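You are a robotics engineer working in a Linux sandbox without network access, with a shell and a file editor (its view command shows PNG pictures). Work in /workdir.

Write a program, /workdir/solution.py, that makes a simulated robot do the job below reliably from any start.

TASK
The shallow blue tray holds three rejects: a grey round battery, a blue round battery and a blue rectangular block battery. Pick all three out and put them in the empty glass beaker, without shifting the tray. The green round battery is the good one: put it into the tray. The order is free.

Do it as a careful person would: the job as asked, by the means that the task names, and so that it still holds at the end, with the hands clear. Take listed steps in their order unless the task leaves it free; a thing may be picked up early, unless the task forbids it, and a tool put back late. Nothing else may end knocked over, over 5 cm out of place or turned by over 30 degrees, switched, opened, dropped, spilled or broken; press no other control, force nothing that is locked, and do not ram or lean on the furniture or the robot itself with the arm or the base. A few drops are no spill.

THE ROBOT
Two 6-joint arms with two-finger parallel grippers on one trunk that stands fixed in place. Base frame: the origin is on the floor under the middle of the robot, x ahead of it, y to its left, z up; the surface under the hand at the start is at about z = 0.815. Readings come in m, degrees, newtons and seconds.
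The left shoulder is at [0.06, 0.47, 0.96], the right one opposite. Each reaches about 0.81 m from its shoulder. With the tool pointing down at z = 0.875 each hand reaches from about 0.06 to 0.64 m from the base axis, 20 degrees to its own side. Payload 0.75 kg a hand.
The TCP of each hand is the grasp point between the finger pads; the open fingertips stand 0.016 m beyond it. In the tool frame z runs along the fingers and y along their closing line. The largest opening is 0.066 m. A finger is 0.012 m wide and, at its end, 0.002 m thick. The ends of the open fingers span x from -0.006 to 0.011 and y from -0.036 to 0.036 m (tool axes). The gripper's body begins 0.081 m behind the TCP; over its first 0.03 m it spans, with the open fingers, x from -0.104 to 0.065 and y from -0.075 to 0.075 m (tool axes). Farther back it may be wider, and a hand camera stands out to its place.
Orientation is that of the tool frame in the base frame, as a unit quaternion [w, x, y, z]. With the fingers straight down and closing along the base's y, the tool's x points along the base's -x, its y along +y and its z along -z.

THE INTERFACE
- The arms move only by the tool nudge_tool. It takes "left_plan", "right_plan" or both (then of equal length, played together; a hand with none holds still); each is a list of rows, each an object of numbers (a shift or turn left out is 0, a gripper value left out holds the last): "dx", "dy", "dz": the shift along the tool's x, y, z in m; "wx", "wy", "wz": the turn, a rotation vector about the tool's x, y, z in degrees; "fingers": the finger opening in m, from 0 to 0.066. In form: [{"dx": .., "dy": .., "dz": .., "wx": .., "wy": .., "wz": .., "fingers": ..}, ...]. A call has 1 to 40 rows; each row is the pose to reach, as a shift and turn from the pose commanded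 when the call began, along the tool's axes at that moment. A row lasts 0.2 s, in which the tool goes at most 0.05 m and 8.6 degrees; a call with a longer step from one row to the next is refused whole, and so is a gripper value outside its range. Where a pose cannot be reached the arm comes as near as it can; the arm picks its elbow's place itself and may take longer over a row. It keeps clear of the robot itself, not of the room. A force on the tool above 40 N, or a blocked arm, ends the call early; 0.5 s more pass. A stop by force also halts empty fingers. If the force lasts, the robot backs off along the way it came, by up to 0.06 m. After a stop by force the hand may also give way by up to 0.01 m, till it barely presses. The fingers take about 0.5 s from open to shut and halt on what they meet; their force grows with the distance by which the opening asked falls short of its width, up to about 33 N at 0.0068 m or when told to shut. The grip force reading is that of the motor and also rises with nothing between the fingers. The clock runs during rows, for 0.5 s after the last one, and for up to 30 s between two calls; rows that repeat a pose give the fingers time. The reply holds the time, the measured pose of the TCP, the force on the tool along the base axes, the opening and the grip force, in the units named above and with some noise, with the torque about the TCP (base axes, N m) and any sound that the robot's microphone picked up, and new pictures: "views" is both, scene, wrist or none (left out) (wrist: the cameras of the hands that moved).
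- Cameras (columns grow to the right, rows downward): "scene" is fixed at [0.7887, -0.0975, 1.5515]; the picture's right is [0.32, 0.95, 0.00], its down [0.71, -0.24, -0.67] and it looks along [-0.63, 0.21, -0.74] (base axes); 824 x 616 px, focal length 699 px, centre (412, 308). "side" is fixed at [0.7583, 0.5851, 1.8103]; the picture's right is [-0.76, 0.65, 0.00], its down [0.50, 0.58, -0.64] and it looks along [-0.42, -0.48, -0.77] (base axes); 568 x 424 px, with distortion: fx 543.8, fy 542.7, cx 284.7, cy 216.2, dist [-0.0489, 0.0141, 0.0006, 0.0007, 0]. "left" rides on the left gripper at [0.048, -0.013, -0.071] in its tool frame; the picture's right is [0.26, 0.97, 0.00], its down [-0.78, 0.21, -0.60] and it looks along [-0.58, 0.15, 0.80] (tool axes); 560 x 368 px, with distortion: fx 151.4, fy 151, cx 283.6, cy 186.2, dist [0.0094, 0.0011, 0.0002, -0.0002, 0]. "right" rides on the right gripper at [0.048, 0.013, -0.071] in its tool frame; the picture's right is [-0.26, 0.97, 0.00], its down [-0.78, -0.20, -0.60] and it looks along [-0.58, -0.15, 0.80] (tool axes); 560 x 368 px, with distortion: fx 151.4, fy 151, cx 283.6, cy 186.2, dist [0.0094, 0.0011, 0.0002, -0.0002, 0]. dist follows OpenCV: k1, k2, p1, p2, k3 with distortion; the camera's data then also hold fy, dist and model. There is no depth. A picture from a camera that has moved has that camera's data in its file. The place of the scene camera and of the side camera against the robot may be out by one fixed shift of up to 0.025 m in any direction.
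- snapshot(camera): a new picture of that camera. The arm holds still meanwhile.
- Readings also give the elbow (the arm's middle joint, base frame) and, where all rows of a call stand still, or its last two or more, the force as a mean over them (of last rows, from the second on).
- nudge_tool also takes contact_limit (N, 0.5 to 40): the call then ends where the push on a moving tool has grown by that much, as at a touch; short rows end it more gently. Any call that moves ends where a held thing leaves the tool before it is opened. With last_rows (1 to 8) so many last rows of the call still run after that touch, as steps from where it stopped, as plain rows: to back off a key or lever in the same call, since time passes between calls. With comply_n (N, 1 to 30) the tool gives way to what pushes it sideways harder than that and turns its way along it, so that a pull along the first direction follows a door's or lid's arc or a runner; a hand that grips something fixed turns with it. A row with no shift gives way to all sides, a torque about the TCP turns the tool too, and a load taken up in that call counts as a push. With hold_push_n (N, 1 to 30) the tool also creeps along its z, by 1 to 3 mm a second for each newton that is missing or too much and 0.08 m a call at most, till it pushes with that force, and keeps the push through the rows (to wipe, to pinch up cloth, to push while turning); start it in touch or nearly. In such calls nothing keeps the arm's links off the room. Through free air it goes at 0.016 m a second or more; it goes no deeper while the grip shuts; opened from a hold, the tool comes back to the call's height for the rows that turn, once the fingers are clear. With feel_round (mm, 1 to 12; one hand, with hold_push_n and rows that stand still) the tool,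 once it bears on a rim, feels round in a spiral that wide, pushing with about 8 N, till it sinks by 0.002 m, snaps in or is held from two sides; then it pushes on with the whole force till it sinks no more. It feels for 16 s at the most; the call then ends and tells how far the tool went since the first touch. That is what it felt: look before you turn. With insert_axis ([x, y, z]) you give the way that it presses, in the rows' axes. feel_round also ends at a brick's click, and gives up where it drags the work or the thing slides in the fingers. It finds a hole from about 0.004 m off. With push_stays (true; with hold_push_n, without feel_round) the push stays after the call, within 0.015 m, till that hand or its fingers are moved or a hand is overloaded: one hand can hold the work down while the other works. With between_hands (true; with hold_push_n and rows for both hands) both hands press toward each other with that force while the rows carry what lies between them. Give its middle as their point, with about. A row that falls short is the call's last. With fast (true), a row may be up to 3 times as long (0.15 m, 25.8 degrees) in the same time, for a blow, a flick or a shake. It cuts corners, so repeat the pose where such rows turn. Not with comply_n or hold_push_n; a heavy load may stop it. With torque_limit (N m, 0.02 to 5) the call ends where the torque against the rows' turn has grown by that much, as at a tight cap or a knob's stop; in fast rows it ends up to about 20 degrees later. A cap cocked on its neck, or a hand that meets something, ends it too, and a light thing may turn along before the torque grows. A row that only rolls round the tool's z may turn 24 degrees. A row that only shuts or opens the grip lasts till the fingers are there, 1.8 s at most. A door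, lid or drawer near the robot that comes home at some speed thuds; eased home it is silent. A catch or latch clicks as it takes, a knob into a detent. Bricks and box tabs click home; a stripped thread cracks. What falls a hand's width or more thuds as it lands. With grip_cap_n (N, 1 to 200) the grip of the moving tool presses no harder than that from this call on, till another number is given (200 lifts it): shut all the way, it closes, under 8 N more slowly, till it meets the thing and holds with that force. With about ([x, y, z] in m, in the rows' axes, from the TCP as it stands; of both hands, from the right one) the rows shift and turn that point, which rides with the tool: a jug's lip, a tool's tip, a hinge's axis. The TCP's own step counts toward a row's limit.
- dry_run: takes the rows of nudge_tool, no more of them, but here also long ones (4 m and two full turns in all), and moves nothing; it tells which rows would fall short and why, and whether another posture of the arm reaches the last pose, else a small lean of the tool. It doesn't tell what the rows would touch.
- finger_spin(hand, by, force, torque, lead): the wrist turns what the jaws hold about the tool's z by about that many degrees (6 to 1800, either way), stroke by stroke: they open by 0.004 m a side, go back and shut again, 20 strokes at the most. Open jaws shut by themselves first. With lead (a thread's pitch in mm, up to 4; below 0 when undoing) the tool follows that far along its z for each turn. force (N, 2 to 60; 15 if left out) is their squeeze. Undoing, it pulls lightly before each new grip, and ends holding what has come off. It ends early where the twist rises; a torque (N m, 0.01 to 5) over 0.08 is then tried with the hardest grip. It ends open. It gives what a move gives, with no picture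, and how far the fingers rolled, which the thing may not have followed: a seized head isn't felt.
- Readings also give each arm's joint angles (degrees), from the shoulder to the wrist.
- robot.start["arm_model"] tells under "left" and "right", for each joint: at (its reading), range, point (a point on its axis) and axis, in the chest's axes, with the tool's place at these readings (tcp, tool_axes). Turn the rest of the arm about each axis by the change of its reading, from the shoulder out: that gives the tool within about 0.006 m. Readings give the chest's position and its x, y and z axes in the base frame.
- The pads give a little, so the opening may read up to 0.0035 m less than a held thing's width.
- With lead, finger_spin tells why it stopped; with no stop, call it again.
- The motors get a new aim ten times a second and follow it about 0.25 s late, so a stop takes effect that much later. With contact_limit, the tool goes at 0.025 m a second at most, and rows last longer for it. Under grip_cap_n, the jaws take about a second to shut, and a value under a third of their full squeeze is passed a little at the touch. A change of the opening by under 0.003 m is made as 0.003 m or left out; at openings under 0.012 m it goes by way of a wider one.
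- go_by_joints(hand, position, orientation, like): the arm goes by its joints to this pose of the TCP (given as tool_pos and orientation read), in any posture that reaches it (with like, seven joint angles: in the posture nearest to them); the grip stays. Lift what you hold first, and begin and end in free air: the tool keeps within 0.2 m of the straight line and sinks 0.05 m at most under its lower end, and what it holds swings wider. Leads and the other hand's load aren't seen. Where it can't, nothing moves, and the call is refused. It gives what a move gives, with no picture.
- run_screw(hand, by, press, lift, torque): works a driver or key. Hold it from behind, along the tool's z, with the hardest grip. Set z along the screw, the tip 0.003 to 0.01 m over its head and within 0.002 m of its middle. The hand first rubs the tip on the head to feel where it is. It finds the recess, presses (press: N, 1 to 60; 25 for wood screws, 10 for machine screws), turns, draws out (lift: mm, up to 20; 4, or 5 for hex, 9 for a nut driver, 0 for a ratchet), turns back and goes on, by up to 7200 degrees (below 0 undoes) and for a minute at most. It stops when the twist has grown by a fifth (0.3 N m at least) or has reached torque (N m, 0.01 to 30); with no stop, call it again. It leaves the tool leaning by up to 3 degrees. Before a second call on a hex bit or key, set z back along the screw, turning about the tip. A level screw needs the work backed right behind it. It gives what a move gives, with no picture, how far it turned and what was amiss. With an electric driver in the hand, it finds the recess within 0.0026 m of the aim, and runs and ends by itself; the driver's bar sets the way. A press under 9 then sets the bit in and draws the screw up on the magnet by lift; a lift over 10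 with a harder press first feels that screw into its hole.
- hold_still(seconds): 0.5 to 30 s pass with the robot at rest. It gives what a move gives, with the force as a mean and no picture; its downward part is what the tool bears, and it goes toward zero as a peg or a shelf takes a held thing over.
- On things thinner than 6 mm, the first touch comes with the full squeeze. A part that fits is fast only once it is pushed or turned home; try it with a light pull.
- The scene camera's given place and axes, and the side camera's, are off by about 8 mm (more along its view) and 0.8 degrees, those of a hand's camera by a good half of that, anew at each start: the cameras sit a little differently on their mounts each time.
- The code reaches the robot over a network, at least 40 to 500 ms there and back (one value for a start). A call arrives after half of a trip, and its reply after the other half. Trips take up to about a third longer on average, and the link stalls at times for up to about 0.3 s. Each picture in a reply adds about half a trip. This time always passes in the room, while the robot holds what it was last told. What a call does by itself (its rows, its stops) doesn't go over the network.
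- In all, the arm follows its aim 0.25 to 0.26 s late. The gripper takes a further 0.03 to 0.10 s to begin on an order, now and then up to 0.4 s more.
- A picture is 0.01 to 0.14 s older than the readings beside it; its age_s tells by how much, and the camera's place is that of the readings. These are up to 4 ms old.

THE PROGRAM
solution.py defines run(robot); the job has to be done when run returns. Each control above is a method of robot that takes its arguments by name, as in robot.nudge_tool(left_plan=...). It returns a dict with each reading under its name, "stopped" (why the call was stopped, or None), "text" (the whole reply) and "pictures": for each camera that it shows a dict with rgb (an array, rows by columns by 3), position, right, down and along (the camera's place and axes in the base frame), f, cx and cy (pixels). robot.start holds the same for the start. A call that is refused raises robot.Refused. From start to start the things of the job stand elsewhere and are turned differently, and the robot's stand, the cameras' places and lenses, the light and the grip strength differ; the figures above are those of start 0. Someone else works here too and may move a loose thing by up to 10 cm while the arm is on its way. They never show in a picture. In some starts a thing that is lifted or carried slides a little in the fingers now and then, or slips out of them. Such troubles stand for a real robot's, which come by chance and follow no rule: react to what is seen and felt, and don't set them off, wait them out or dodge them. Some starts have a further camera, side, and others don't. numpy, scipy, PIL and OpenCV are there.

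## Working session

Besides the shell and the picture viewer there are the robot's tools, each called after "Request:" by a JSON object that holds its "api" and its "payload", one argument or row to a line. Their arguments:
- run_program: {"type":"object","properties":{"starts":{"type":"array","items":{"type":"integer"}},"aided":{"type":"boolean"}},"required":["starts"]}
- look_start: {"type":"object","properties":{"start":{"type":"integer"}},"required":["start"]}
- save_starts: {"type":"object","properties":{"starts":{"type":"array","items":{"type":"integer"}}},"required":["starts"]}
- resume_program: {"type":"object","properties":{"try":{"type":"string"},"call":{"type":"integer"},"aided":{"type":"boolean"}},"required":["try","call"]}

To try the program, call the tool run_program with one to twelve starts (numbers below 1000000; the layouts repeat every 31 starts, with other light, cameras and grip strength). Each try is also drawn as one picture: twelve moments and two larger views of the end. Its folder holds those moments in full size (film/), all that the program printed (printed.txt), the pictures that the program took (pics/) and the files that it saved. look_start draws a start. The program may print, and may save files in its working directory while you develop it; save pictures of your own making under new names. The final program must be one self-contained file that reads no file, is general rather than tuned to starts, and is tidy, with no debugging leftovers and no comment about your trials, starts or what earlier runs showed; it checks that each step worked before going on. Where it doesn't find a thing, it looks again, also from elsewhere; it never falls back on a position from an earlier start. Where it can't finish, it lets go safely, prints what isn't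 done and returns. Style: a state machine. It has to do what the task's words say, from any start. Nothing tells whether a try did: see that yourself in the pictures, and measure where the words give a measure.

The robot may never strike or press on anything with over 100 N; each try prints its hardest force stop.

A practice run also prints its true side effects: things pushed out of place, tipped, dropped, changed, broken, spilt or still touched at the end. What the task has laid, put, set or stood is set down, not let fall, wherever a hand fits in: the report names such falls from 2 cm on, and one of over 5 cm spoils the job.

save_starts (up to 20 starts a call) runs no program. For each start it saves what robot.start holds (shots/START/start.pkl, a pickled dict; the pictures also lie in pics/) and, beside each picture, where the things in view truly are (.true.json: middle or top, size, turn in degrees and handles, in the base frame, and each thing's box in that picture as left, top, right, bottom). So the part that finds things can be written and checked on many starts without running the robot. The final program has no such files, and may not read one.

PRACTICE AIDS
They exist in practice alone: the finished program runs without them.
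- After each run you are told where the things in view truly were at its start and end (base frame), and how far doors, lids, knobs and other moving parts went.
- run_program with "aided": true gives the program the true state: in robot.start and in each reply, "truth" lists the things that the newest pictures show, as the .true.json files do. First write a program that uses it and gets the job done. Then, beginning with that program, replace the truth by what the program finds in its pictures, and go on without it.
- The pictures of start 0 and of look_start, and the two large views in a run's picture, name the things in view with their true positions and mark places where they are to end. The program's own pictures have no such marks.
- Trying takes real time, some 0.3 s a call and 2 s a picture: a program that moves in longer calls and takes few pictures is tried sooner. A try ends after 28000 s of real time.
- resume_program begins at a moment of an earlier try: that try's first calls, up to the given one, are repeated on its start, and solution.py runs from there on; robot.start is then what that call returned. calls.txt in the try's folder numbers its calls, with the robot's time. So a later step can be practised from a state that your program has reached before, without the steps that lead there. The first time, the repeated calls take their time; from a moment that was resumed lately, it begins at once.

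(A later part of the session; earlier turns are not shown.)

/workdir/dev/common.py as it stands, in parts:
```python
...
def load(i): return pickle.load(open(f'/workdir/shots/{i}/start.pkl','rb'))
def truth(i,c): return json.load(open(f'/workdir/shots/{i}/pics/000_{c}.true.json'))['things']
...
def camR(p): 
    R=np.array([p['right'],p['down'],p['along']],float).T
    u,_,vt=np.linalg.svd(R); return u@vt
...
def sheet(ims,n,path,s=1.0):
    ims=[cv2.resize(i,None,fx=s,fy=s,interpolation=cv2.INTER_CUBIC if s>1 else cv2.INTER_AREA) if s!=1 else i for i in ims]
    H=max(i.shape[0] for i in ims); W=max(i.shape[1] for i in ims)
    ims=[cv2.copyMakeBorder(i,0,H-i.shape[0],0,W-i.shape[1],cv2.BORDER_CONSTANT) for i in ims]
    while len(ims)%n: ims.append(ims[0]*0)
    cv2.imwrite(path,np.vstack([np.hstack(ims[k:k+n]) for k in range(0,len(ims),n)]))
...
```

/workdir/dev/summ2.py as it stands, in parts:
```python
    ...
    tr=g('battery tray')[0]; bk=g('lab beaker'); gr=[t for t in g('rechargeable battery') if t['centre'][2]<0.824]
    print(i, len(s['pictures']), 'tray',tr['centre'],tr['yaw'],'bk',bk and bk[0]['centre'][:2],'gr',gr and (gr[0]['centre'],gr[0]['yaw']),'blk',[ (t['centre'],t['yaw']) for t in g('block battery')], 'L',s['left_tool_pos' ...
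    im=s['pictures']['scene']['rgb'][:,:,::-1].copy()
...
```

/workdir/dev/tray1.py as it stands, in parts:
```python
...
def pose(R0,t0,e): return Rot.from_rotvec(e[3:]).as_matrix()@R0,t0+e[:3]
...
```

View /workdir/out/a.jpg

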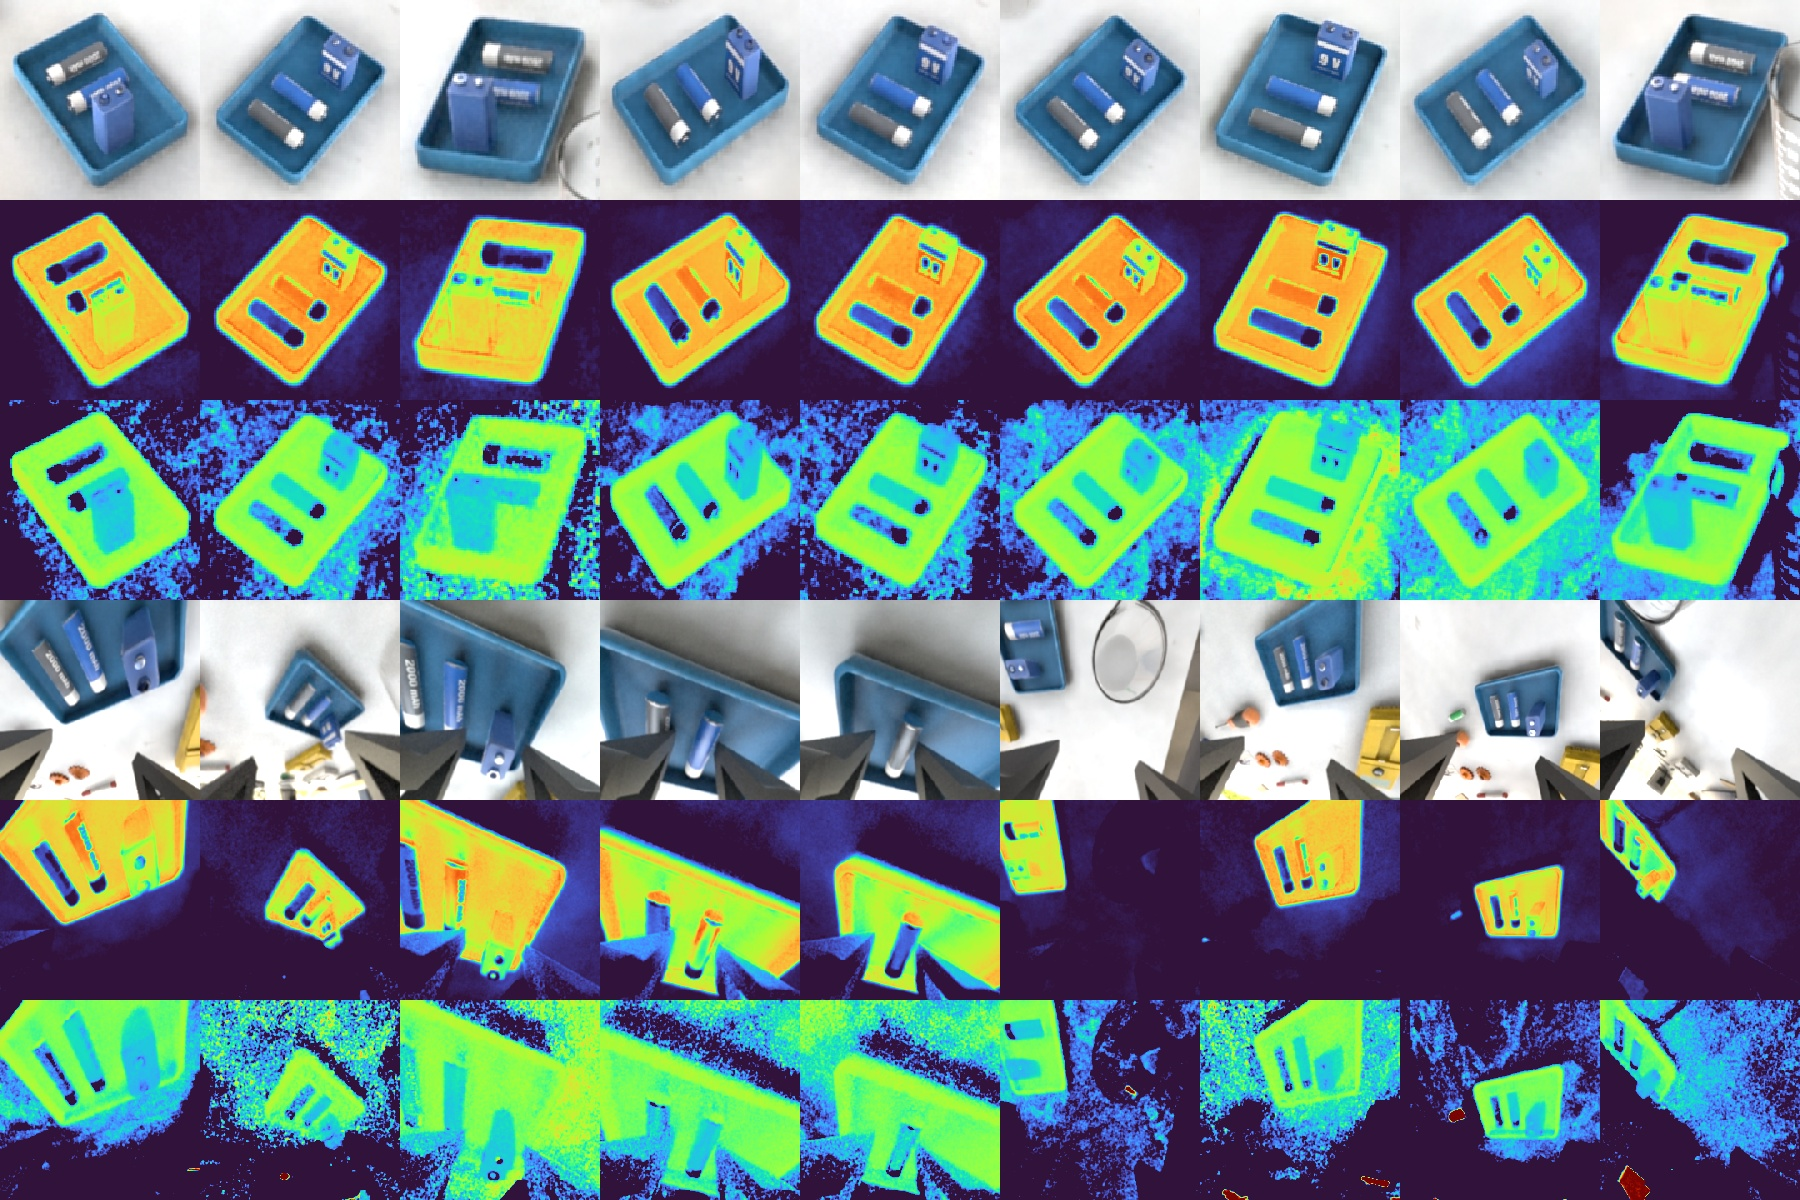

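```bash
mkdir -p /workdir/dev/src; cd /workdir/dev/src
cat > a_head.py <<'E'
"""Move three reject batteries from the tray to the beaker and the green one into the tray.

The fixed camera says roughly where things are. Every grasp and release is then aimed by fitting
the known shapes to the hand's own camera, which is calibrated on the fingers it sees. The job
itself is the state machine in class Job. Lengths are in metres and angles in radians.
"""
import itertools
from dataclasses import dataclass, replace

import cv2
import numpy as np
from scipy.ndimage import gaussian_filter1d
from scipy.spatial.transform import Rotation

DEG = np.pi / 180
X, Y, Z = np.eye(3)
DOWN = np.diag([-1.0, 1.0, -1.0])

TABLE = 0.815
WORK_AREA = ((0.15, 0.78), (-0.50, 0.45))
TRAY_FLOOR = 0.0035
TRAY_CORNER = 0.008
TRAY_WALL = 0.004
TRAY_TAPER = 0.002
RIM_RADIUS = 0.035
BEAKER_BORE = 0.033
SLEEVE = (-0.025, 0.016)

TIP = np.array([0.0036, 0.0, 0.016])
MAX_OPENING = 0.066


# ---------------------------------------------------------------- geometry

def turn(vector):
    return Rotation.from_rotvec(vector).as_matrix()


def turn_vector(matrix):
    return Rotation.from_matrix(matrix).as_rotvec()


def about(axis, angles):
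    return turn(np.multiply.outer(angles, axis))


def length(vectors):
    return np.linalg.norm(vectors, axis=-1)


def unit(vectors):
    return vectors / np.maximum(length(vectors), 1e-12)[..., None]


def combinations(*values):
    return np.array(list(itertools.product(*values)), float)


def ramp(values, low, high):
    """-1 at low, +1 at high."""
    return np.clip(2 * (values - low) / (high - low) - 1, -1, 1)


def circle(radius, count):
    angles = np.arange(count) * 2 * np.pi / count
    return radius * np.c_[np.cos(angles), np.sin(angles), np.zeros(count)]


def rounded_rectangle(half_x, half_y, radius, z):
    arcs = circle(radius, 16)
    quarters = [np.roll(arcs, -4 * k, axis=0)[:5] + [sx * (half_x - radius), sy * (half_y - radius), z]
                for k, (sx, sy) in enumerate(((1, 1), (-1, 1), (-1, -1), (1, -1)))]
    return np.vstack(quarters)


def box_distance(offsets, half):
    beyond = np.abs(offsets) - half
    return length(np.maximum(beyond, 0)) + np.minimum(beyond.max(-1), 0)


def hull_order(points, eye):
    """Indices of the points that make up their silhouette as seen from eye, in order."""
    along = unit(points.mean(0) - eye)
    across = unit(np.cross(along, np.eye(3)[np.abs(along).argmin()]))
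    rays = (points - eye) @ np.array([across, np.cross(along, across), along]).T
    flat = 1000 * rays[:, :2] / np.maximum(rays[:, 2:], 1e-3)
    return cv2.convexHull(flat.astype(np.float32), returnPoints=False).ravel()


def trace(corners, eye, count):
    """Evenly spaced points on a closed contour, with their outward normals as seen from eye."""
    edges = np.roll(corners, -1, axis=0) - corners
    seen = length(np.cross(edges, unit(corners - eye)))
    ends = np.cumsum(seen)
    marks = (np.arange(count) + 0.5) / count * ends[-1]
    index = np.searchsorted(ends, marks)
    points = corners[index] + edges[index] * (1 - (ends[index] - marks) / seen[index])[:, None]
    normals = unit(np.cross(edges[index], points - eye))
    return points, normals * np.sign(np.sum(normals * (points - points.mean(0))))


def finger_corners(opening, side, sections):
    """Corners of one finger's cross sections (z, x from, x to, inner y, outer y) in the tool frame."""
    return np.array([[x, side * (opening / 2 + y), z]
                     for z, x0, x1, y0, y1 in sections for x in (x0, x1) for y in (y0, y1)])


FINGER = ((0.016, -0.0012, 0.0085, 0.0, 0.0018),
          (-0.024, -0.0164, 0.0164, 0.0042, 0.0196),
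          (-0.050, -0.029, 0.031, 0.004, 0.027),
          (-0.066, -0.031, 0.029, 0.004, 0.027))


E
cat > b_things.py <<'E'
# ---------------------------------------------------------------- the things of the job

@dataclass(eq=False)
class Thing:
    """A shape of known size at a pose. A cell's x runs toward its cap, a block's z toward its terminals."""
    name: str
    shape: str
    colour: str
    half: np.ndarray
    centre: np.ndarray = None
    axes: np.ndarray = None

    def at(self, centre, axes):
        return replace(self, centre=centre, axes=axes)

    def seen_from(self, position, axes):
        return self.at((self.centre - position) @ axes, axes.T @ self.axes)

    def carried_by(self, position, axes):
        return self.at(position + axes @ self.centre, axes @ self.axes)

    def local(self, points):
        return (points - self.centre) @ self.axes

    def world(self, points):
        return self.centre + points @ self.axes.T

    @property
    def half_height(self):
        rise = np.abs(self.axes[2])
        if self.shape == 'cell':
            return rise[0] * self.half[0] + np.hypot(rise[1], rise[2]) * self.half[1]
        return rise @ self.half

    @property
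    def top(self):
        return self.centre[2] + self.half_height

    @property
    def bottom(self):
        return self.centre[2] - self.half_height

    def rests(self):
        """The ways it can lie on a level surface."""
        if self.shape == 'block':
            return [np.eye(3), about(X, 90 * DEG), about(Y, 90 * DEG)]
        return [np.eye(3)]

    def corners(self):
        """Points, in its own frame, whose hull is the thing."""
        a, b, c = self.half
        if self.shape == 'tray':
            return np.vstack([rounded_rectangle(a, b, TRAY_CORNER, c),
                              rounded_rectangle(a - TRAY_TAPER, b - TRAY_TAPER, TRAY_CORNER - TRAY_TAPER, -c)])
        if self.shape == 'block':
            return np.vstack([rounded_rectangle(a, b, 0.002, z) for z in (-c, c)])
        if self.shape == 'cell':
            return np.vstack([np.roll(circle(b, 12), 1, axis=1) + end * X for end in (-a, a)])
        return np.vstack([circle(a, 24) + end * Z for end in (-c, c)])

    def outline(self, eye, count):
        """Points and normals of the contour that shows best: silhouette, a cell's sleeve, the beaker's rim."""
        own_eye = self.local(eye)
        if self.shape == 'beaker':
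            contour = circle(RIM_RADIUS, 72) + self.half[2] * Z
        elif self.shape == 'cell':
            facing = unit(own_eye * [0, 1, 1])
            angles = np.linspace(-90, 90, 9)[:, None] * DEG
            arc = self.half[1] * (np.cos(angles) * facing + np.sin(angles) * np.cross(X, facing))
            contour = np.vstack([arc + SLEEVE[0] * X, arc[::-1] + SLEEVE[1] * X])
        else:
            corners = self.corners()
            contour = corners[hull_order(corners, own_eye)]
        return trace(self.world(contour), eye, count)

    def side_distance(self, points):
        """Level distance from the outer side of the tray or the beaker; below zero within."""
        flat = self.local(points)[..., :2]
        if self.shape == 'tray':
            return box_distance(flat, self.half[:2] - TRAY_CORNER) - TRAY_CORNER
        return length(flat) - self.half[0]

    def distance(self, points):
        """Distance of points from the thing; tray and beaker count by their walls."""
        if self.shape == 'block':
            return box_distance(self.local(points), self.half)
        if self.shape == 'cell':
            own = self.local(points)
            return box_distance(np.stack([own[..., 0], length(own[..., 1:])], -1), self.half[:2])
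        wall = TRAY_WALL if self.shape == 'tray' else self.half[0] - BEAKER_BORE
        offsets = np.stack([self.side_distance(points) + wall / 2, points[..., 2] - self.centre[2]], -1)
        return box_distance(offsets, np.array([wall / 2, self.half[2]]))


CELL_HALF = np.array([0.025, 0.007, 0.007])
MODELS = {thing.name: thing for thing in (
    Thing('tray', 'tray', 'teal', np.array([0.0425, 0.065, 0.009])),
    Thing('beaker', 'beaker', 'glass', np.array([0.036, 0.036, 0.0475])),
    Thing('block battery', 'block', 'blue', np.array([0.013, 0.009, 0.0225])),
    Thing('blue battery', 'cell', 'blue', CELL_HALF),
    Thing('grey battery', 'cell', 'grey', CELL_HALF),
    Thing('green battery', 'cell', 'green', CELL_HALF))}
REJECTS = ('block battery', 'blue battery', 'grey battery')
GOOD = 'green battery'


E
cat > c_vision.py <<'E'
# ---------------------------------------------------------------- seeing

class View:
    """One undistorted picture, balanced so that the table is white, with the camera's pose."""

    def __init__(self, picture, eye, axes, pivot=None):
        self.eye, self.axes, self.pivot = eye, axes, pivot
        self.focal = np.array([picture['f'], picture.get('fy', picture['f'])])
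        self.middle = np.array([picture['cx'], picture['cy']])
        lens = np.array([[self.focal[0], 0, self.middle[0]], [0, self.focal[1], self.middle[1]], [0, 0, 1]])
        distortion = np.array(picture.get('dist', np.zeros(5)), float)
        raw = np.asarray(picture['rgb'], np.float32)
        rgb = cv2.undistort(raw, lens, distortion)
        self.clear = (cv2.undistort(np.ones_like(raw[..., 0]), lens, distortion) > 0.99).astype(np.float32)
        table = self.sample(rgb, self.pixels(combinations(np.arange(0.25, 0.7, 0.01), np.arange(-0.3, 0.3, 0.01), [TABLE])))
        table = table[table.min(1) > 40]
        if len(table) < 100:
            table = rgb.reshape(-1, 3)
        white = np.median(table[table.min(1) >= np.percentile(table.min(1), 50)], axis=0)
        self.rgb = cv2.GaussianBlur(rgb / np.maximum(white, 1), (0, 0), 0.7)
        self.grey = self.rgb.mean(2)

    def pixels(self, points):
        rays = (points - self.eye) @ self.axes
        return rays[..., :2] / np.maximum(rays[..., 2:], 1e-4) * self.focal + self.middle

    def ground(self, pixel, z):
        ray = self.axes @ np.r_[(pixel - self.middle) / self.focal, 1]
        return self.eye + ray * (z - self.eye[2]) / min(ray[2], -1e-6)

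    @staticmethod
    def sample(image, pixels):
        grid = np.clip(pixels, -1e4, 1e4).astype(np.float32).reshape(len(pixels), -1, 2)
        return cv2.remap(image, grid, None, cv2.INTER_LINEAR).reshape(pixels.shape[:-1] + image.shape[2:])

    def silhouette(self, points, margin=0):
        mask = np.zeros(self.clear.shape, np.uint8)
        hull = cv2.convexHull(np.clip(self.pixels(points), -4000, 4000).round().astype(np.int32))
        cv2.fillConvexPoly(mask, hull, 1)
        if margin:
            cv2.polylines(mask, [hull], True, 1, 2 * margin)
        return mask > 0

    def hide(self, points, margin=2):
        """Leave out of all later fits whatever lies behind the hull of these points."""
        self.clear[self.silhouette(points, margin)] = 0

    def correct(self, skew):
        """Raise the camera by skew[0] and tilt it about the hand by skew[1:]."""
        tilt = turn([skew[1], skew[2], 0])
        self.eye = self.pivot + tilt @ (self.eye - self.pivot) + skew[0] * Z
        self.axes = tilt @ self.axes
        self.pivot = self.pivot + skew[0] * Z

    def evidence(self, colour):
        """Per pixel, from -1 to 1, how much it looks like that colour."""
        r, g, b = cv2.split(self.rgb)
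        tint = (b - r) / (b + 0.05)
        hue = (g - r) / (np.maximum(b - r, 0) + 0.03)
        if colour == 'teal':
            return np.minimum(ramp(tint, 0.2, 0.45), np.minimum(ramp(hue, 0.25, 0.45), ramp(hue, 1.0, 0.8)))
        if colour == 'blue':
            return np.minimum(ramp(tint, 0.15, 0.35), ramp(hue, 0.47, 0.36))
        if colour == 'green':
            return ramp((g - np.maximum(r, b)) / (g + 0.05), 0.03, 0.2)
        if colour == 'grey':
            spread = self.rgb.max(2) - self.rgb.min(2)
            return np.minimum(ramp(spread / (self.rgb.max(2) + 0.05), 0.55, 0.3), ramp(self.grey, 0.75, 0.55))
        return np.minimum(ramp(tint, 0.4, 0.2), ramp(self.grey, 0.45, 0.7))


def edge_offsets(view, feature, pixels, normals, reach, ridge=False):
    """How far along each normal the feature drops most steeply (or has its trough), and how clearly."""
    steps = np.arange(-reach - 2, reach + 2.01, 0.5)
    lines = pixels[:, None] + normals[:, None] * steps[:, None]
    profile = view.sample(feature, lines)
    if ridge:
        response = 4 * gaussian_filter1d(profile, 2.4, axis=1, order=2)
    else:
        response = -2 * gaussian_filter1d(profile, 1.2, axis=1, order=1)
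    best = response[:, 4:-4].argmax(1) + 4
    rows = np.arange(len(best))
    before, peak, after = (response[rows, best + k] for k in (-1, 0, 1))
    fraction = np.clip(0.5 * (before - after) / np.minimum(before - 2 * peak + after, -1e-9), -1, 1)
    clear = view.sample(view.clear, lines).min(1) > 0.99
    return steps[best] + 0.5 * fraction, peak * clear


def fit_outline(view, outline, move, spread, feature, faintest, reaches, ridge=False):
    """Find the parameters x for which move(points, x) lays the outline on the feature's edges.

    outline(x) gives points and normals before the move, and spread is how far each parameter is
    expected to be from zero. Returns x and the share of the outline that was found in the picture.
    """
    x = np.zeros(len(spread))
    for reach in reaches:
        points, outward = outline(x)
        pixels = view.pixels(move(points, x))
        tangents = view.pixels(move(points + 1e-4 * np.cross(outward, unit(points - view.eye)), x)) - pixels
        normals = unit(tangents[:, ::-1] * [1, -1])
        normals *= np.sign(np.sum(normals * (view.pixels(move(points + 1e-4 * outward, x)) - pixels), 1))[:, None]
        offsets, strength = edge_offsets(view, feature, pixels, normals, reach, ridge)
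        slopes = np.stack([np.sum((view.pixels(move(points, x + 1e-3 * spread * e)) - pixels) * normals, 1) * 1e3
                           for e in np.eye(len(x))], 1)
        step = np.zeros(len(x))
        for tolerance in (reach, reach / 2, reach / 4, reach / 4):
            errors = offsets - slopes @ step
            weights = (strength > faintest) / (1 + (errors / tolerance) ** 2) ** 2
            weighted = slopes.T * weights
            step = np.linalg.solve(weighted @ slopes + np.eye(len(x)), weighted @ offsets - x / spread)
        x = x + step * spread
    return x, np.mean((strength > faintest) & (np.abs(errors) < 1.0))


def refine(view, thing, skew_spread):
    """Fit a thing that stands level; with it, how much the hand is higher and more tilted than thought."""
    def slide(points, x):
        return thing.centre + (points - thing.centre) @ about(Z, x[2]).T + [x[0], x[1], 0]

    def move(points, x):
        return view.pivot + (slide(points, x) - view.pivot - x[3] * Z) @ turn([x[4], x[5], 0])

    def outline(x):
        return thing.outline(view.eye - [x[0], x[1], 0], 160 if thing.shape == 'tray' else 96)

    spread = np.maximum(np.r_[0.008, 0.008, 8 * DEG * (thing.shape != 'beaker'), skew_spread], 1e-6)
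    if thing.shape == 'tray':
        feature, faintest, reaches = 0.65 * view.rgb[..., 2] - view.rgb[..., 0], 0.03, (10, 8, 6, 4, 3, 2, 2)
    elif thing.shape == 'beaker':
        feature, faintest, reaches = np.log(view.grey + 0.05), 0.03, (6, 4, 3, 2, 2)
    else:
        feature, faintest, reaches = view.evidence(thing.colour), 0.15, (5, 4, 3, 2)
    x, share = fit_outline(view, outline, move, spread, feature, faintest, reaches, thing.shape == 'beaker')
    return thing.at(slide(thing.centre, x), about(Z, x[2]) @ thing.axes), x[3:], share


def match(view, thing, evidence, shifts):
    """For each shift of the thing, how well the evidence fills its outline and stops there (-1 to 1)."""
    points, normals = thing.outline(view.eye, 28)
    middle = points.mean(0)
    inside = np.vstack([points - 0.002 * normals, middle + 0.45 * (points[::2] - middle)])
    filled = view.sample(evidence, view.pixels(inside + shifts[:, None])).mean(1)
    spilt = view.sample(evidence, view.pixels(points + 0.003 * normals + shifts[:, None])).mean(1)
    return 0.6 * filled - 0.4 * spilt


def search(view, model, evidence, spot, radius):
    """The best pose of the model standing on the spot (its z is the surface) or within radius of it."""
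    step = 0.004 if model.shape == 'tray' else 0.0025
    offsets = np.arange(-radius, radius + step, step)
    shifts = combinations(offsets, offsets, [0])
    best, best_score = None, -1.0
    for rest in model.rests():
        for yaw in np.arange(0, 180, 12) * DEG:
            thing = model.at(spot, about(Z, yaw) @ rest)
            thing.centre = spot + thing.half_height * Z
            scores = match(view, thing, evidence, shifts)
            if scores.max() > best_score:
                best, best_score = thing.at(thing.centre + shifts[scores.argmax()], thing.axes), scores.max()
    return best, best_score


def blobs(view, model, evidence):
    """Spots on the table where a patch of the model's colour is large enough, with their reach."""
    count, _, stats, middles = cv2.connectedComponentsWithStats((evidence > 0).astype(np.uint8))
    found = []
    for k in range(1, count):
        spot = view.ground(middles[k], TABLE + model.half.min())
        scale = length(spot - view.eye) / view.focal[0]
        share = stats[k, cv2.CC_STAT_AREA] * scale ** 2 / (4 * np.sort(model.half)[1:].prod())
        if in_work_area(spot) and 0.15 < share < 8:
            found.append((abs(np.log(share)), spot * [1, 1, 0] + TABLE * Z, 0.012 + 0.01 * np.sqrt(share)))
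    return [entry[1:] for entry in sorted(found, key=lambda entry: entry[0])[:12]]


def in_work_area(point):
    return all(low < value < high for value, (low, high) in zip(point, WORK_AREA))


def find_rims(view, area=WORK_AREA):
    """Places where the beaker's dark rim may be, best first, each with a score up to 1."""
    model, step = MODELS['beaker'], 0.00125
    border = 36
    xs, ys = (np.arange(low - border * step, high + border * step, step) for low, high in area)
    plane = np.stack(np.broadcast_arrays(xs[:, None], ys, TABLE + 2 * model.half[2]), -1)
    pixels = view.pixels(plane)
    top = cv2.GaussianBlur(view.sample(np.log(view.grey + 0.05), pixels), (0, 0), 0.6)
    top[view.sample(view.clear, pixels) < 0.99] = np.nan

    def shifted(offset):
        i, j = border + np.round(offset[:2] / step).astype(int)
        return top[i:i + len(xs) - 2 * border, j:j + len(ys) - 2 * border]

    total = 0
    for radius in RIM_RADIUS * np.array([0.95, 1.0, 1.05]):
        votes = 0
        for way in circle(1, 48):
            beside = np.minimum(shifted(way * (radius - 0.004)), shifted(way * (radius + 0.004)))
            votes = votes + np.nan_to_num(np.clip((beside - shifted(way * radius)) / 0.12, -0.3, 1))
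        total = np.maximum(total, votes / 48)
    found = []
    for _ in range(4):
        i, j = np.unravel_index(total.argmax(), total.shape)
        centre = np.array([xs[i + border], ys[j + border], TABLE + model.half[2]])
        found.append((model.at(centre, np.eye(3)), float(total[i, j])))
        total[max(i - 24, 0):i + 24, max(j - 24, 0):j + 24] = -1
    return found


E
cd ..; cat > build.py <<'E'
import glob,sys
core=''.join(open(f).read() for f in sorted(glob.glob('/workdir/dev/src/*.py')))
core=core.rstrip('\n')+'\n'
open('/workdir/dev/core.py','w').write(core)
if len(sys.argv)>1:
    tail='' if sys.argv[1]=='final' else open('/workdir/dev/'+sys.argv[1]).read()
    open('/workdir/solution.py','w').write(core+tail)
E
python build.py
cat > t_scene.py <<'E'
from common import *
import core as C, time
def tt(i,c,n): return [t for t in truth(i,c) if t['name']==n and 'centre' in t]
def draw(v,im,th,col=(0,0,255),s=1,o=(0,0)):
    for u in v.pixels(th.outline(v.eye,60)[0]): cv2.circle(im,tuple(((u-o+.5)*s).astype(int)),0 if s<2 else 1,col,-1)
if __name__=='__main__':
  np.set_printoptions(suppress=True,precision=2,linewidth=200)
  for i in range(40):
    s=load(i); line=f'{i:2d}'
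    for c in ('scene','side','left','right'):
        p=s['pictures'][c]; v=C.View(p,np.array(p['position']),camR(p)); t0=time.time()
        B=np.array(tt(i,'scene','lab beaker')[0]['centre']); r=C.find_rims(v)
        d=[np.linalg.norm((b.centre-B)[:2]) for b,_ in r]; k=int(np.argmin(d))
        line+=f' | {c} '+(f'#{k} {r[k][1]:.2f} e{d[k]*1000:2.0f}' if d[k]<.05 else ' none     ')+f' f{max(x[1] for x,e in zip(r,d) if e>.05):.2f}'
    print(line,f'{time.time()-t0:.2f}s')
E
python t_scene.py
```

```text
 0 | scene #0 0.84 e19 f0.22 | side #0 0.94 e10 f0.20 | left #0 0.41 e 5 f0.13 | right #0 0.42 e14 f0.16 0.18s
 1 | scene #0 0.35 e38 f0.22 | side  none      f0.21 | left #0 0.77 e 9 f0.14 | right #0 0.87 e13 f0.13 0.17s
 2 | scene #0 0.85 e31 f0.25 | side #0 0.81 e20 f0.14 | left  none      f0.11 | right  none      f0.13 0.17s
 3 | scene #1 0.28 e14 f0.30 | side #0 0.78 e21 f0.14 | left #0 0.85 e18 f0.16 | right #0 0.70 e18 f0.16 0.17s
 4 | scene #0 0.52 e26 f0.25 | side #0 0.18 e15 f0.17 | left  none      f0.17 | right #0 0.88 e 5 f0.17 0.17s
 5 | scene #0 0.70 e32 f0.23 | side #0 0.84 e 7 f0.13 | left #0 0.86 e 7 f0.20 | right #0 0.36 e 6 f0.15 0.17s
 6 | scene #0 0.71 e16 f0.38 | side #0 0.63 e24 f0.24 | left #0 0.47 e22 f0.14 | right #0 0.65 e 4 f0.16 0.17s
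 7 | scene #0 0.38 e19 f0.18 | side #0 0.23 e17 f0.15 | left #0 0.91 e15 f0.18 | right #0 0.94 e12 f0.15 0.18s
 8 | scene #0 0.67 e16 f0.23 | side #0 0.75 e10 f0.17 | left #0 0.88 e10 f0.16 | right #0 0.67 e27 f0.12 0.18s
 9 | scene #0 0.60 e21 f0.16 | side #0 0.59 e 6 f0.16 | left #0 0.52 e 9 f0.23 | right #0 0.46 e 7 f0.18 0.17s
10 | scene #0 0.57 e17 f0.25 | side #0 0.87 e19 f0.20 | left #0 0.50 e23 f0.15 | right #1 0.16 e16 f0.20 0.18s
11 | scene #0 0.76 e16 f0.26 | side #0 0.33 e17 f0.14 | left #0 0.41 e15 f0.29 | right #0 0.24 e23 f0.15 0.18s
12 | scene #0 0.39 e15 f0.22 | side #0 0.70 e21 f0.18 | left #0 0.89 e14 f0.20 | right #0 0.44 e19 f0.31 0.18s
13 | scene #0 0.83 e11 f0.23 | side #0 0.90 e21 f0.22 | left  none      f0.16 | right #0 0.38 e16 f0.20 0.18s
14 | scene #0 0.57 e19 f0.27 | side #0 0.44 e17 f0.12 | left #0 0.97 e11 f0.16 | right #0 0.78 e11 f0.19 0.19s
15 | scene #0 0.42 e12 f0.29 | side #0 0.92 e19 f0.34 | left #0 0.95 e13 f0.17 | right #0 0.58 e14 f0.19 0.19s
16 | scene #0 0.49 e17 f0.24 | side #0 0.43 e16 f0.25 | left #0 0.71 e19 f0.15 | right #0 0.85 e10 f0.18 0.18s
17 | scene #0 0.92 e21 f0.26 | side #0 0.93 e17 f0.18 | left #0 0.36 e11 f0.15 | right #0 0.65 e10 f0.19 0.18s
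18 | scene #0 0.97 e23 f0.19 | side #0 0.86 e15 f0.18 | left #1 0.17 e17 f0.19 | right #0 0.37 e12 f0.14 0.19s
19 | scene #0 0.84 e21 f0.31 | side #0 0.38 e 9 f0.16 | left #0 0.62 e16 f0.24 | right #0 0.92 e16 f0.14 0.18s
20 | scene #0 0.59 e23 f0.30 | side #0 0.45 e23 f0.19 | left #0 0.76 e10 f0.25 | right #0 0.67 e15 f0.19 0.17s
21 | scene #0 0.61 e25 f0.24 | side #0 0.93 e 2 f0.23 | left #0 0.78 e11 f0.17 | right #0 0.51 e11 f0.18 0.17s
22 | scene #0 0.48 e24 f0.22 | side #0 0.47 e 9 f0.15 | left #0 0.89 e18 f0.19 | right #0 0.90 e 5 f0.16 0.18s
23 | scene #0 0.59 e23 f0.30 | side #0 0.31 e18 f0.26 | left  none      f0.13 | right #0 0.92 e18 f0.18 0.17s
24 | scene #0 0.88 e39 f0.26 | side #0 0.15 e23 f0.14 | left  none      f0.12 | right #0 0.85 e26 f0.20 0.18s
25 | scene #0 0.92 e22 f0.21 | side #0 0.64 e11 f0.22 | left #0 0.86 e16 f0.19 | right #0 0.58 e 8 f0.18 0.17s
26 | scene #0 0.93 e19 f0.28 | side #0 0.81 e 9 f0.19 | left  none      f0.15 | right #0 0.36 e20 f0.15 0.17s
27 | scene #0 0.51 e42 f0.25 | side #0 0.70 e22 f0.20 | left #0 0.72 e 1 f0.22 | right #0 0.70 e32 f0.13 0.18s
28 | scene #0 0.80 e18 f0.22 | side #0 0.64 e18 f0.15 | left #0 0.39 e11 f0.18 | right #0 0.73 e12 f0.15 0.19s
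29 | scene #2 0.15 e14 f0.15 | side #0 0.39 e14 f0.23 | left #0 0.81 e 8 f0.25 | right #0 0.67 e 1 f0.17 0.19s
30 | scene #0 0.78 e 4 f0.24 | side #0 0.48 e12 f0.19 | left #0 0.81 e11 f0.33 | right #0 0.65 e21 f0.18 0.17s
31 | scene #0 0.66 e18 f0.23 | side #0 0.52 e18 f0.16 | left #0 0.47 e 6 f0.16 | right #0 0.46 e 9 f0.13 0.17s
32 | scene #0 1.00 e17 f0.45 | side #0 0.32 e19 f0.17 | left #0 0.93 e 4 f0.19 | right #0 0.48 e14 f0.14 0.18s
33 | scene #0 0.92 e 3 f0.18 | side #0 0.38 e15 f0.16 | left #0 0.43 e19 f0.13 | right #0 0.46 e12 f0.22 0.18s
34 | scene #0 0.91 e21 f0.55 | side  none      f0.15 | left #0 0.87 e13 f0.20 | right #0 0.43 e10 f0.21 0.23s
35 | scene #0 0.50 e36 f0.24 | side #0 0.79 e17 f0.26 | left #0 0.86 e12 f0.22 | right #0 0.87 e18 f0.17 0.19s
36 | scene #0 0.89 e22 f0.19 | side #0 0.85 e20 f0.23 | left #0 0.67 e 7 f0.17 | right #0 0.37 e29 f0.16 0.19s
37 | scene #0 0.70 e16 f0.33 | side #0 0.78 e 5 f0.30 | left #0 0.52 e16 f0.21 | right #0 0.53 e 7 f0.16 0.16s
38 | scene #0 0.36 e27 f0.22 | side #0 0.51 e17 f0.19 | left #0 0.91 e28 f0.29 | right #0 0.95 e15 f0.14 0.17s
39 | scene #0 0.79 e15 f0.18 | side #0 0.68 e15 f0.20 | left #0 0.93 e 7 f0.18 | right #0 0.80 e19 f0.24 0.19s
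```

```bash
cd /workdir/dev; ls src; cat >> src/c_vision.py <<'E'
def nominal_mount(hand):
    """Place and axes of a hand's camera in the tool frame, as drawn."""
    side = 1 if hand == 'left' else -1
    right, along = unit(np.array([0.2565 * side, 0.9665, 0])), unit(np.array([-0.5775, 0.1533 * side, 0.802]))
    return np.array([0.048, -0.013 * side, -0.071]), np.array([right, np.cross(along, right), along]).T


def calibrate_mount(picture, hand, opening):
    """The camera's true place and axes in the tool frame, from the outline of the two fingertips."""
    eye, axes = nominal_mount(hand)
    view = View(picture, eye, axes)
    darkness = -np.minimum(view.grey / np.percentile(view.grey, 80), 0.8)

    def outline(x):
        found = []
        for side in (-1, 1):
            corners = finger_corners(opening, side, FINGER[:2])
            points, normals = trace(corners[hull_order(corners, eye + x[:3])], eye + x[:3], 120)
            keep = points[:, 2] > FINGER[1][0] + 0.001
            found.append((points[keep], normals[keep]))
        return tuple(np.vstack(part) for part in zip(*found))

    points, normals = outline(np.zeros(3))
    shifts = combinations(*[np.arange(-0.0144, 0.015, 0.0012)] * 3)
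    soft = cv2.GaussianBlur(darkness, (0, 0), 1.2)
    inner, outer = (view.sample(soft, view.pixels(points[::2] + gap * normals[::2] - shifts[:, None]))
                    for gap in (-0.001, 0.001))
    first = shifts[np.minimum(inner - outer, 0.2).mean(1).argmax()]

    def move(points, x):
        return eye + (points - eye - first - x[:3]) @ turn(x[3:])

    spread = np.r_[[0.004] * 3, [0.35 * DEG] * 3]
    x, share = fit_outline(view, lambda x: outline(first + x[:3]), move, spread, darkness, 0.02, (4, 3, 2, 2))
    return eye + first + x[:3], turn(x[3:]) @ axes, share


def hide_fingers(view, position, axes, opening):
    for side in (-1, 1):
        for sections in zip(FINGER, FINGER[1:]):
            view.hide(position + finger_corners(opening, side, sections) @ axes.T)


def surface_under(point, tray):
    inside = tray is not None and tray.side_distance(point) < -TRAY_WALL
    return TABLE + TRAY_FLOOR * inside


def facing_its_cap(view, cell):
    """The cell with the same sleeve, turned so that its cap is at the end that shows more white."""
    white = view.evidence('white') * view.clear
    other = cell.at(cell.world(sum(SLEEVE) * X), cell.axes @ about(Z, np.pi))
    spots = combinations([0.019, 0.021, 0.023], [-0.003, 0, 0.003], [0.003])
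    return max((cell, other), key=lambda thing: view.sample(white, view.pixels(thing.world(spots))).mean())


def locate(view, model, spots=None, tray=None):
    """The best match of a tray or battery near the given spots, or anywhere in view, and its score."""
    evidence = view.evidence(model.colour) * view.clear
    if spots is None:
        spots = blobs(view, model, evidence)
    best, best_score = None, -1.0
    for spot, radius in spots:
        thing, score = search(view, model, evidence, np.r_[spot[:2], surface_under(spot, tray)], radius)
        if score > best_score:
            best, best_score = thing, score
    if best is not None:
        best.centre[2] = surface_under(best.centre, tray) + best.half_height
    return best, best_score


E
python build.py
cat > t_scene2.py <<'E'
from t_scene import *
np.set_printoptions(suppress=True,precision=1,linewidth=200,floatmode='fixed')
out=[]; M=C.MODELS
for i in range(40):
    s=load(i); p=s['pictures']['scene']; v=C.View(p,np.array(p['position']),camR(p)); t0=time.time()
    T=np.array(tt(i,'scene','battery tray')[0]['centre'])
    tr,sc=C.locate(v,M['tray']); v.pivot=v.eye
    tr,_,sh=C.refine(v,tr,[0,0,0]); off=tr.centre-T
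    line=f'{i:2d} tray {sc:.2f} {sh:.2f} {off[:2]*1000}'; th=[tr]
    G=[np.array(t['centre']) for t in tt(i,'scene','rechargeable battery')]; G=max(G,key=lambda g:np.linalg.norm(g-T))
    for n,want in (('block battery',T+[.009,.037,0]),('blue battery',T+[0,-.002,0]),('grey battery',T+[0,-.034,0]),('green battery',G)):
        b,sc=C.locate(v,M[n],None if n[:3]=='gre' and n[3]=='e' else [(tr.centre,.055)],tr)
        b,_,sh=C.refine(v,b,[0,0,0])
        if b.shape=='cell': b=C.facing_its_cap(v,b)
        line+=f' | {sc:.2f} {sh:.2f} {(b.centre-off-want)[:2]*1000}'+('' if b.axes[2,2]>.9 else 'LYING'); th.append(b); v.hide(b.world(b.corners()),0)
    print(line,f'{time.time()-t0:.1f}s')
    if i<18:
        u=v.pixels(tr.centre).astype(int)-90; im=cv2.resize(cv2.getRectSubPix(bgr(p),(180,180),(float(u[0]+89.5),float(u[1]+89.5))),None,fx=2,fy=2)
        for b in th: draw(v,im,b,s=2,o=u)
        out.append(im)
sheet(out[:10],5,'../out/a.jpg')
E
python t_scene2.py
```

```text
a_head.py
b_things.py
c_vision.py
 0 tray 0.80 0.49 [-12.4  -7.7] | 0.84 0.85 [-1.4  4.8] | 0.89 0.59 [-3.1  2.6] | 0.92 0.68 [-2.5  1.1] | 0.85 0.86 [-18.2  -0.3] 0.7s
 1 tray 0.74 0.56 [-24.3 -20.4] | 0.73 0.59 [ 0.3 -0.1] | 0.61 0.57 [-2.9 -3.9] | 0.90 0.62 [-2.5 -4.0] | 0.94 0.95 [-14.4  -4.7] 0.6s
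 2 tray 0.51 0.44 [-23.4   1.2] | 0.79 0.72 [0.6 4.2] | 0.92 0.64 [-2.2  1.1] | 0.99 0.97 [-2.1  1.5] | 0.85 0.77 [1.3 2.9] 0.7s
 3 tray 0.78 0.76 [ 2.1 14.1] | 0.90 0.85 [-0.7  2.3] | 0.93 0.69 [-1.8  0.5] | 0.93 0.71 [-1.3  0.5] | 0.90 0.89 [3.6 6.6] 0.7s
 4 tray 0.75 0.91 [ 17.1 -19.8] | 0.81 0.82 [0.1 1.1] | 0.88 0.66 [-2.4  2.1] | 0.95 0.94 [-1.3  0.9] | 0.91 0.80 [ 0.5 -3.5] 0.7s
 5 tray 0.69 0.76 [ 32.9 -17.3] | 0.79 0.66 [ 0.7 -0.3] | 0.63 0.38 [-1.8 -1.9] | 0.84 0.56 [-0.8 -3.4] | 0.81 0.91 [ 1.8 -3.0] 0.7s
 6 tray 0.71 0.97 [-15.8  -5.9] | 0.92 0.97 [-0.8 -0.7] | 0.74 0.53 [-2.5 -1.3] | 0.80 0.81 [-0.4 -0.4] | 0.81 0.77 [-0.9 -0.2] 0.7s
 7 tray 0.69 0.59 [-0.6 17.1] | 0.95 0.77 [-2.3 -1.6] | 0.84 0.61 [-3.0 -1.4] | 0.71 0.77 [-2.0 -3.3] | 0.91 0.99 [-9.0  0.5] 0.7s
 8 tray 0.81 0.52 [-12.3  -9.1] | 0.90 0.82 [-2.9  4.5] | 0.92 0.66 [-3.0  2.9] | 0.85 0.72 [-2.3  1.1] | 0.94 0.79 [-5.1 -1.6] 0.7s
 9 tray 0.76 0.70 [  2.9 -18.0] | 0.76 0.56 [ 0.3 -0.5] | 0.75 0.61 [-2.1 -3.8] | 0.90 0.93 [-2.1 -2.8] | 0.87 0.69 [ -7.6 -19.1] 0.7s
10 tray 0.76 0.72 [ -6.0 -16.2] | 0.85 0.73 [-0.5  3.0] | 0.91 0.59 [-3.0  3.0] | 0.95 0.83 [-1.6  1.6] | 0.98 0.83 [-5.7 -1.7] 0.7s
11 tray 0.55 0.51 [-10.6   5.0] | 0.72 0.68 [0.6 3.3] | 0.98 0.62 [-0.1  1.1] | 0.94 0.89 [0.2 1.9] | 0.78 0.92 [-0.7  4.5] 0.7s
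12 tray 0.62 0.68 [ 5.4 14.0] | 0.93 0.73 [-0.8 -0.1] | 0.77 0.56 [-2.2 -1.5] | 0.72 0.59 [-1.4 -0.4] | 0.80 0.65 [-9.8 -3.8] 0.7s
13 tray 0.67 0.46 [ 0.1 -6.6] | 0.81 0.67 [-0.8  5.0] | 0.91 0.62 [-3.7  1.5] | 0.97 0.83 [-3.6  2.1] | 0.88 0.95 [-7.0 -4.3] 0.7s
14 tray 0.76 1.00 [ 5.0 21.6] | 0.86 0.81 [-0.4  2.3] | 0.87 0.77 [-2.2  0.7] | 0.85 0.68 [-2.5 -0.1] | 0.87 0.91 [ 1.2 -1.6] 0.8s
15 tray 0.68 0.56 [-8.0  6.9] | 0.75 0.74 [-0.7  2.4] | 0.96 0.57 [-2.2  2.6] | 0.95 0.98 [-1.2  1.3] | 0.91 0.86 [-12.1  -1.8] 0.8s
16 tray 0.78 0.80 [ -3.5 -10.8] | 0.98 1.00 [-1.3 -1.1] | 0.76 0.66 [-1.3 -0.7] | 0.74 0.84 [-0.3 -1.6] | 0.84 0.82 [-1.8  6.0] 0.7s
17 tray 0.71 0.75 [-14.4  10.9] | 0.86 0.79 [-0.0  2.1] | 0.92 0.67 [-2.2  0.1] | 0.90 0.76 [-1.2  0.5] | 0.90 0.95 [-7.8  6.5] 0.8s
18 tray 0.73 1.00 [ 0.7 21.5] | 0.89 0.86 [-0.1  0.5] | 0.92 0.55 [-1.1 -0.1] | 0.92 0.71 [-1.0  0.5] | 0.83 0.79 [0.2 0.5] 0.7s
19 tray 0.68 0.89 [16.7 15.7] | 0.78 0.73 [-0.6 -0.5] | 0.93 0.83 [-2.4  0.3] | 0.90 0.84 [-1.8  0.6] | 0.84 0.83 [7.7 1.6] 0.7s
20 tray 0.68 0.84 [-15.2  12.1] | 0.90 0.73 [-0.3  0.6] | 0.70 0.54 [-2.6 -1.4] | 0.87 0.77 [-1.0 -0.6] | 0.93 0.81 [ -1.1 -10.2] 0.7s
21 tray 0.74 0.99 [ -3.4 -23.5] | 0.94 0.98 [-1.1 -0.5] | 0.89 0.59 [-2.3 -1.2] | 0.79 0.85 [-0.8 -0.6] | 0.90 0.77 [ 1.7 -9.3] 0.7s
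22 tray 0.66 0.81 [21.5  5.5] | 0.78 0.74 [-0.1 -1.2] | 0.91 0.70 [-1.5 -0.5] | 0.91 0.84 [-0.5  0.5] | 0.85 0.79 [ 2.1 -3.0] 0.7s
23 tray 0.84 1.00 [23.4  9.0] | 0.85 0.82 [-0.5  1.4] | 0.88 0.69 [-2.0 -0.6] | 0.89 0.59 [-1.2 -0.4] | 0.81 0.73 [ 2.9 -0.1] 0.8s
24 tray 0.34 0.97 [43.0 -4.4] | 0.57 0.52 [-0.3 -1.5] | 0.52 0.41 [ 1.1 -5.0] | 0.73 0.78 [-50.1   5.5] | 0.77 0.82 [ 3.4 -2.8] 0.8s
25 tray 0.70 0.96 [-16.9   0.4] | 0.85 0.75 [0.1 1.1] | 0.90 0.62 [-1.7  0.0] | 0.92 0.77 [-1.7  0.2] | 0.82 0.89 [-3.9  8.2] 0.8s
26 tray 0.59 0.51 [15.5 13.1] | 0.77 0.73 [-0.3  1.9] | 0.94 0.68 [-2.0  2.3] | 0.95 0.94 [-1.7  0.9] | 0.88 0.89 [-5.4 -5.6] 0.8s
27 tray 0.82 0.93 [-32.4  18.5] | 0.79 0.77 [-1.1  1.7] | 0.78 0.64 [-2.8  1.6] | 0.84 0.68 [-2.1 -0.8] | 0.88 0.86 [-8.5 -6.0] 0.8s
28 tray 0.79 0.96 [-7.3 12.2] | 0.91 0.82 [-0.3  1.5] | 0.91 0.91 [-1.7  0.6] | 0.89 0.88 [-0.6  0.5] | 0.88 0.94 [-0.3 -1.1] 0.7s
29 tray 0.67 0.49 [-10.5  -9.7] | 0.95 0.95 [-1.4 -1.5] | 0.85 0.67 [-2.7 -1.2] | 0.73 0.96 [-2.7 -3.0] | 0.90 0.94 [-11.3 -10.6] 0.8s
30 tray 0.81 1.00 [-4.4  3.5] | 0.87 0.90 [-0.7  1.7] | 0.88 0.73 [-2.4  1.3] | 0.87 0.80 [-0.6  0.7] | 0.81 0.84 [ 1.1 11.9] 0.8s
31 tray 0.60 0.76 [21.3 -1.4] | 0.71 0.47 [-0.2  0.3] | 0.63 0.49 [-1.7 -3.3] | 0.82 0.53 [-1.2 -2.9] | 0.89 0.88 [-14.5   3.0] 0.8s
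32 tray 0.50 0.92 [16.9 -1.9] | 0.58 0.62 [-4.9 -2.3] | 0.76 0.61 [-1.3  1.7] | 0.78 0.60 [-1.1 -0.8] | 0.93 0.90 [-1.3 -2.3] 0.8s
33 tray 0.44 0.41 [ 4.1 -1.4] | 0.93 0.76 [-0.2  2.7] | 0.85 0.64 [-2.2  0.6] | 0.81 0.90 [-2.3  0.4] | 0.84 0.61 [-4.6 -5.6] 0.8s
34 tray 0.50 0.87 [-14.0 -14.0] | 0.52 0.70 [-1.4  0.4] | 0.56 0.74 [-2.8 -1.3] | 0.72 0.69 [-51.4  69.2] | 0.86 0.77 [3.5 8.3] 0.9s
35 tray 0.73 0.61 [-27.1  16.9] | 0.86 0.61 [0.2 2.4] | 0.97 0.62 [-2.0  3.1] | 0.96 0.70 [-1.1  0.7] | 0.91 0.80 [ 0.0 -4.3] 0.9s
36 tray 0.53 0.46 [ -8.8 -11.8] | 0.75 0.43 [-1.7 -0.8] | 0.69 0.59 [-5.1 -6.1] | 0.84 0.65 [-4.3 -7.2] | 0.95 0.92 [ -2.9 -12.6] 0.7s
37 tray 0.66 0.46 [  5.2 -21.0] | 0.87 0.68 [0.1 2.5] | 0.81 0.65 [-2.1  0.1] | 0.87 0.67 [-2.0 -0.7] | 0.80 0.70 [-7.9  0.3] 0.8s
38 tray 0.84 0.79 [-17.9   4.7] | 0.87 0.71 [-2.9  4.4] | 0.91 0.46 [-2.9  1.9] | 0.83 0.68 [-1.5  0.6] | 0.86 0.93 [-4.3  1.3] 0.8s
39 tray 0.76 0.98 [ 4.2 12.2] | 0.92 0.99 [-0.5 -0.5] | 0.86 0.56 [-2.5 -1.6] | 0.76 0.58 [-3.7 -0.9] | 0.88 0.80 [-0.8 -7.8] 0.8s
```

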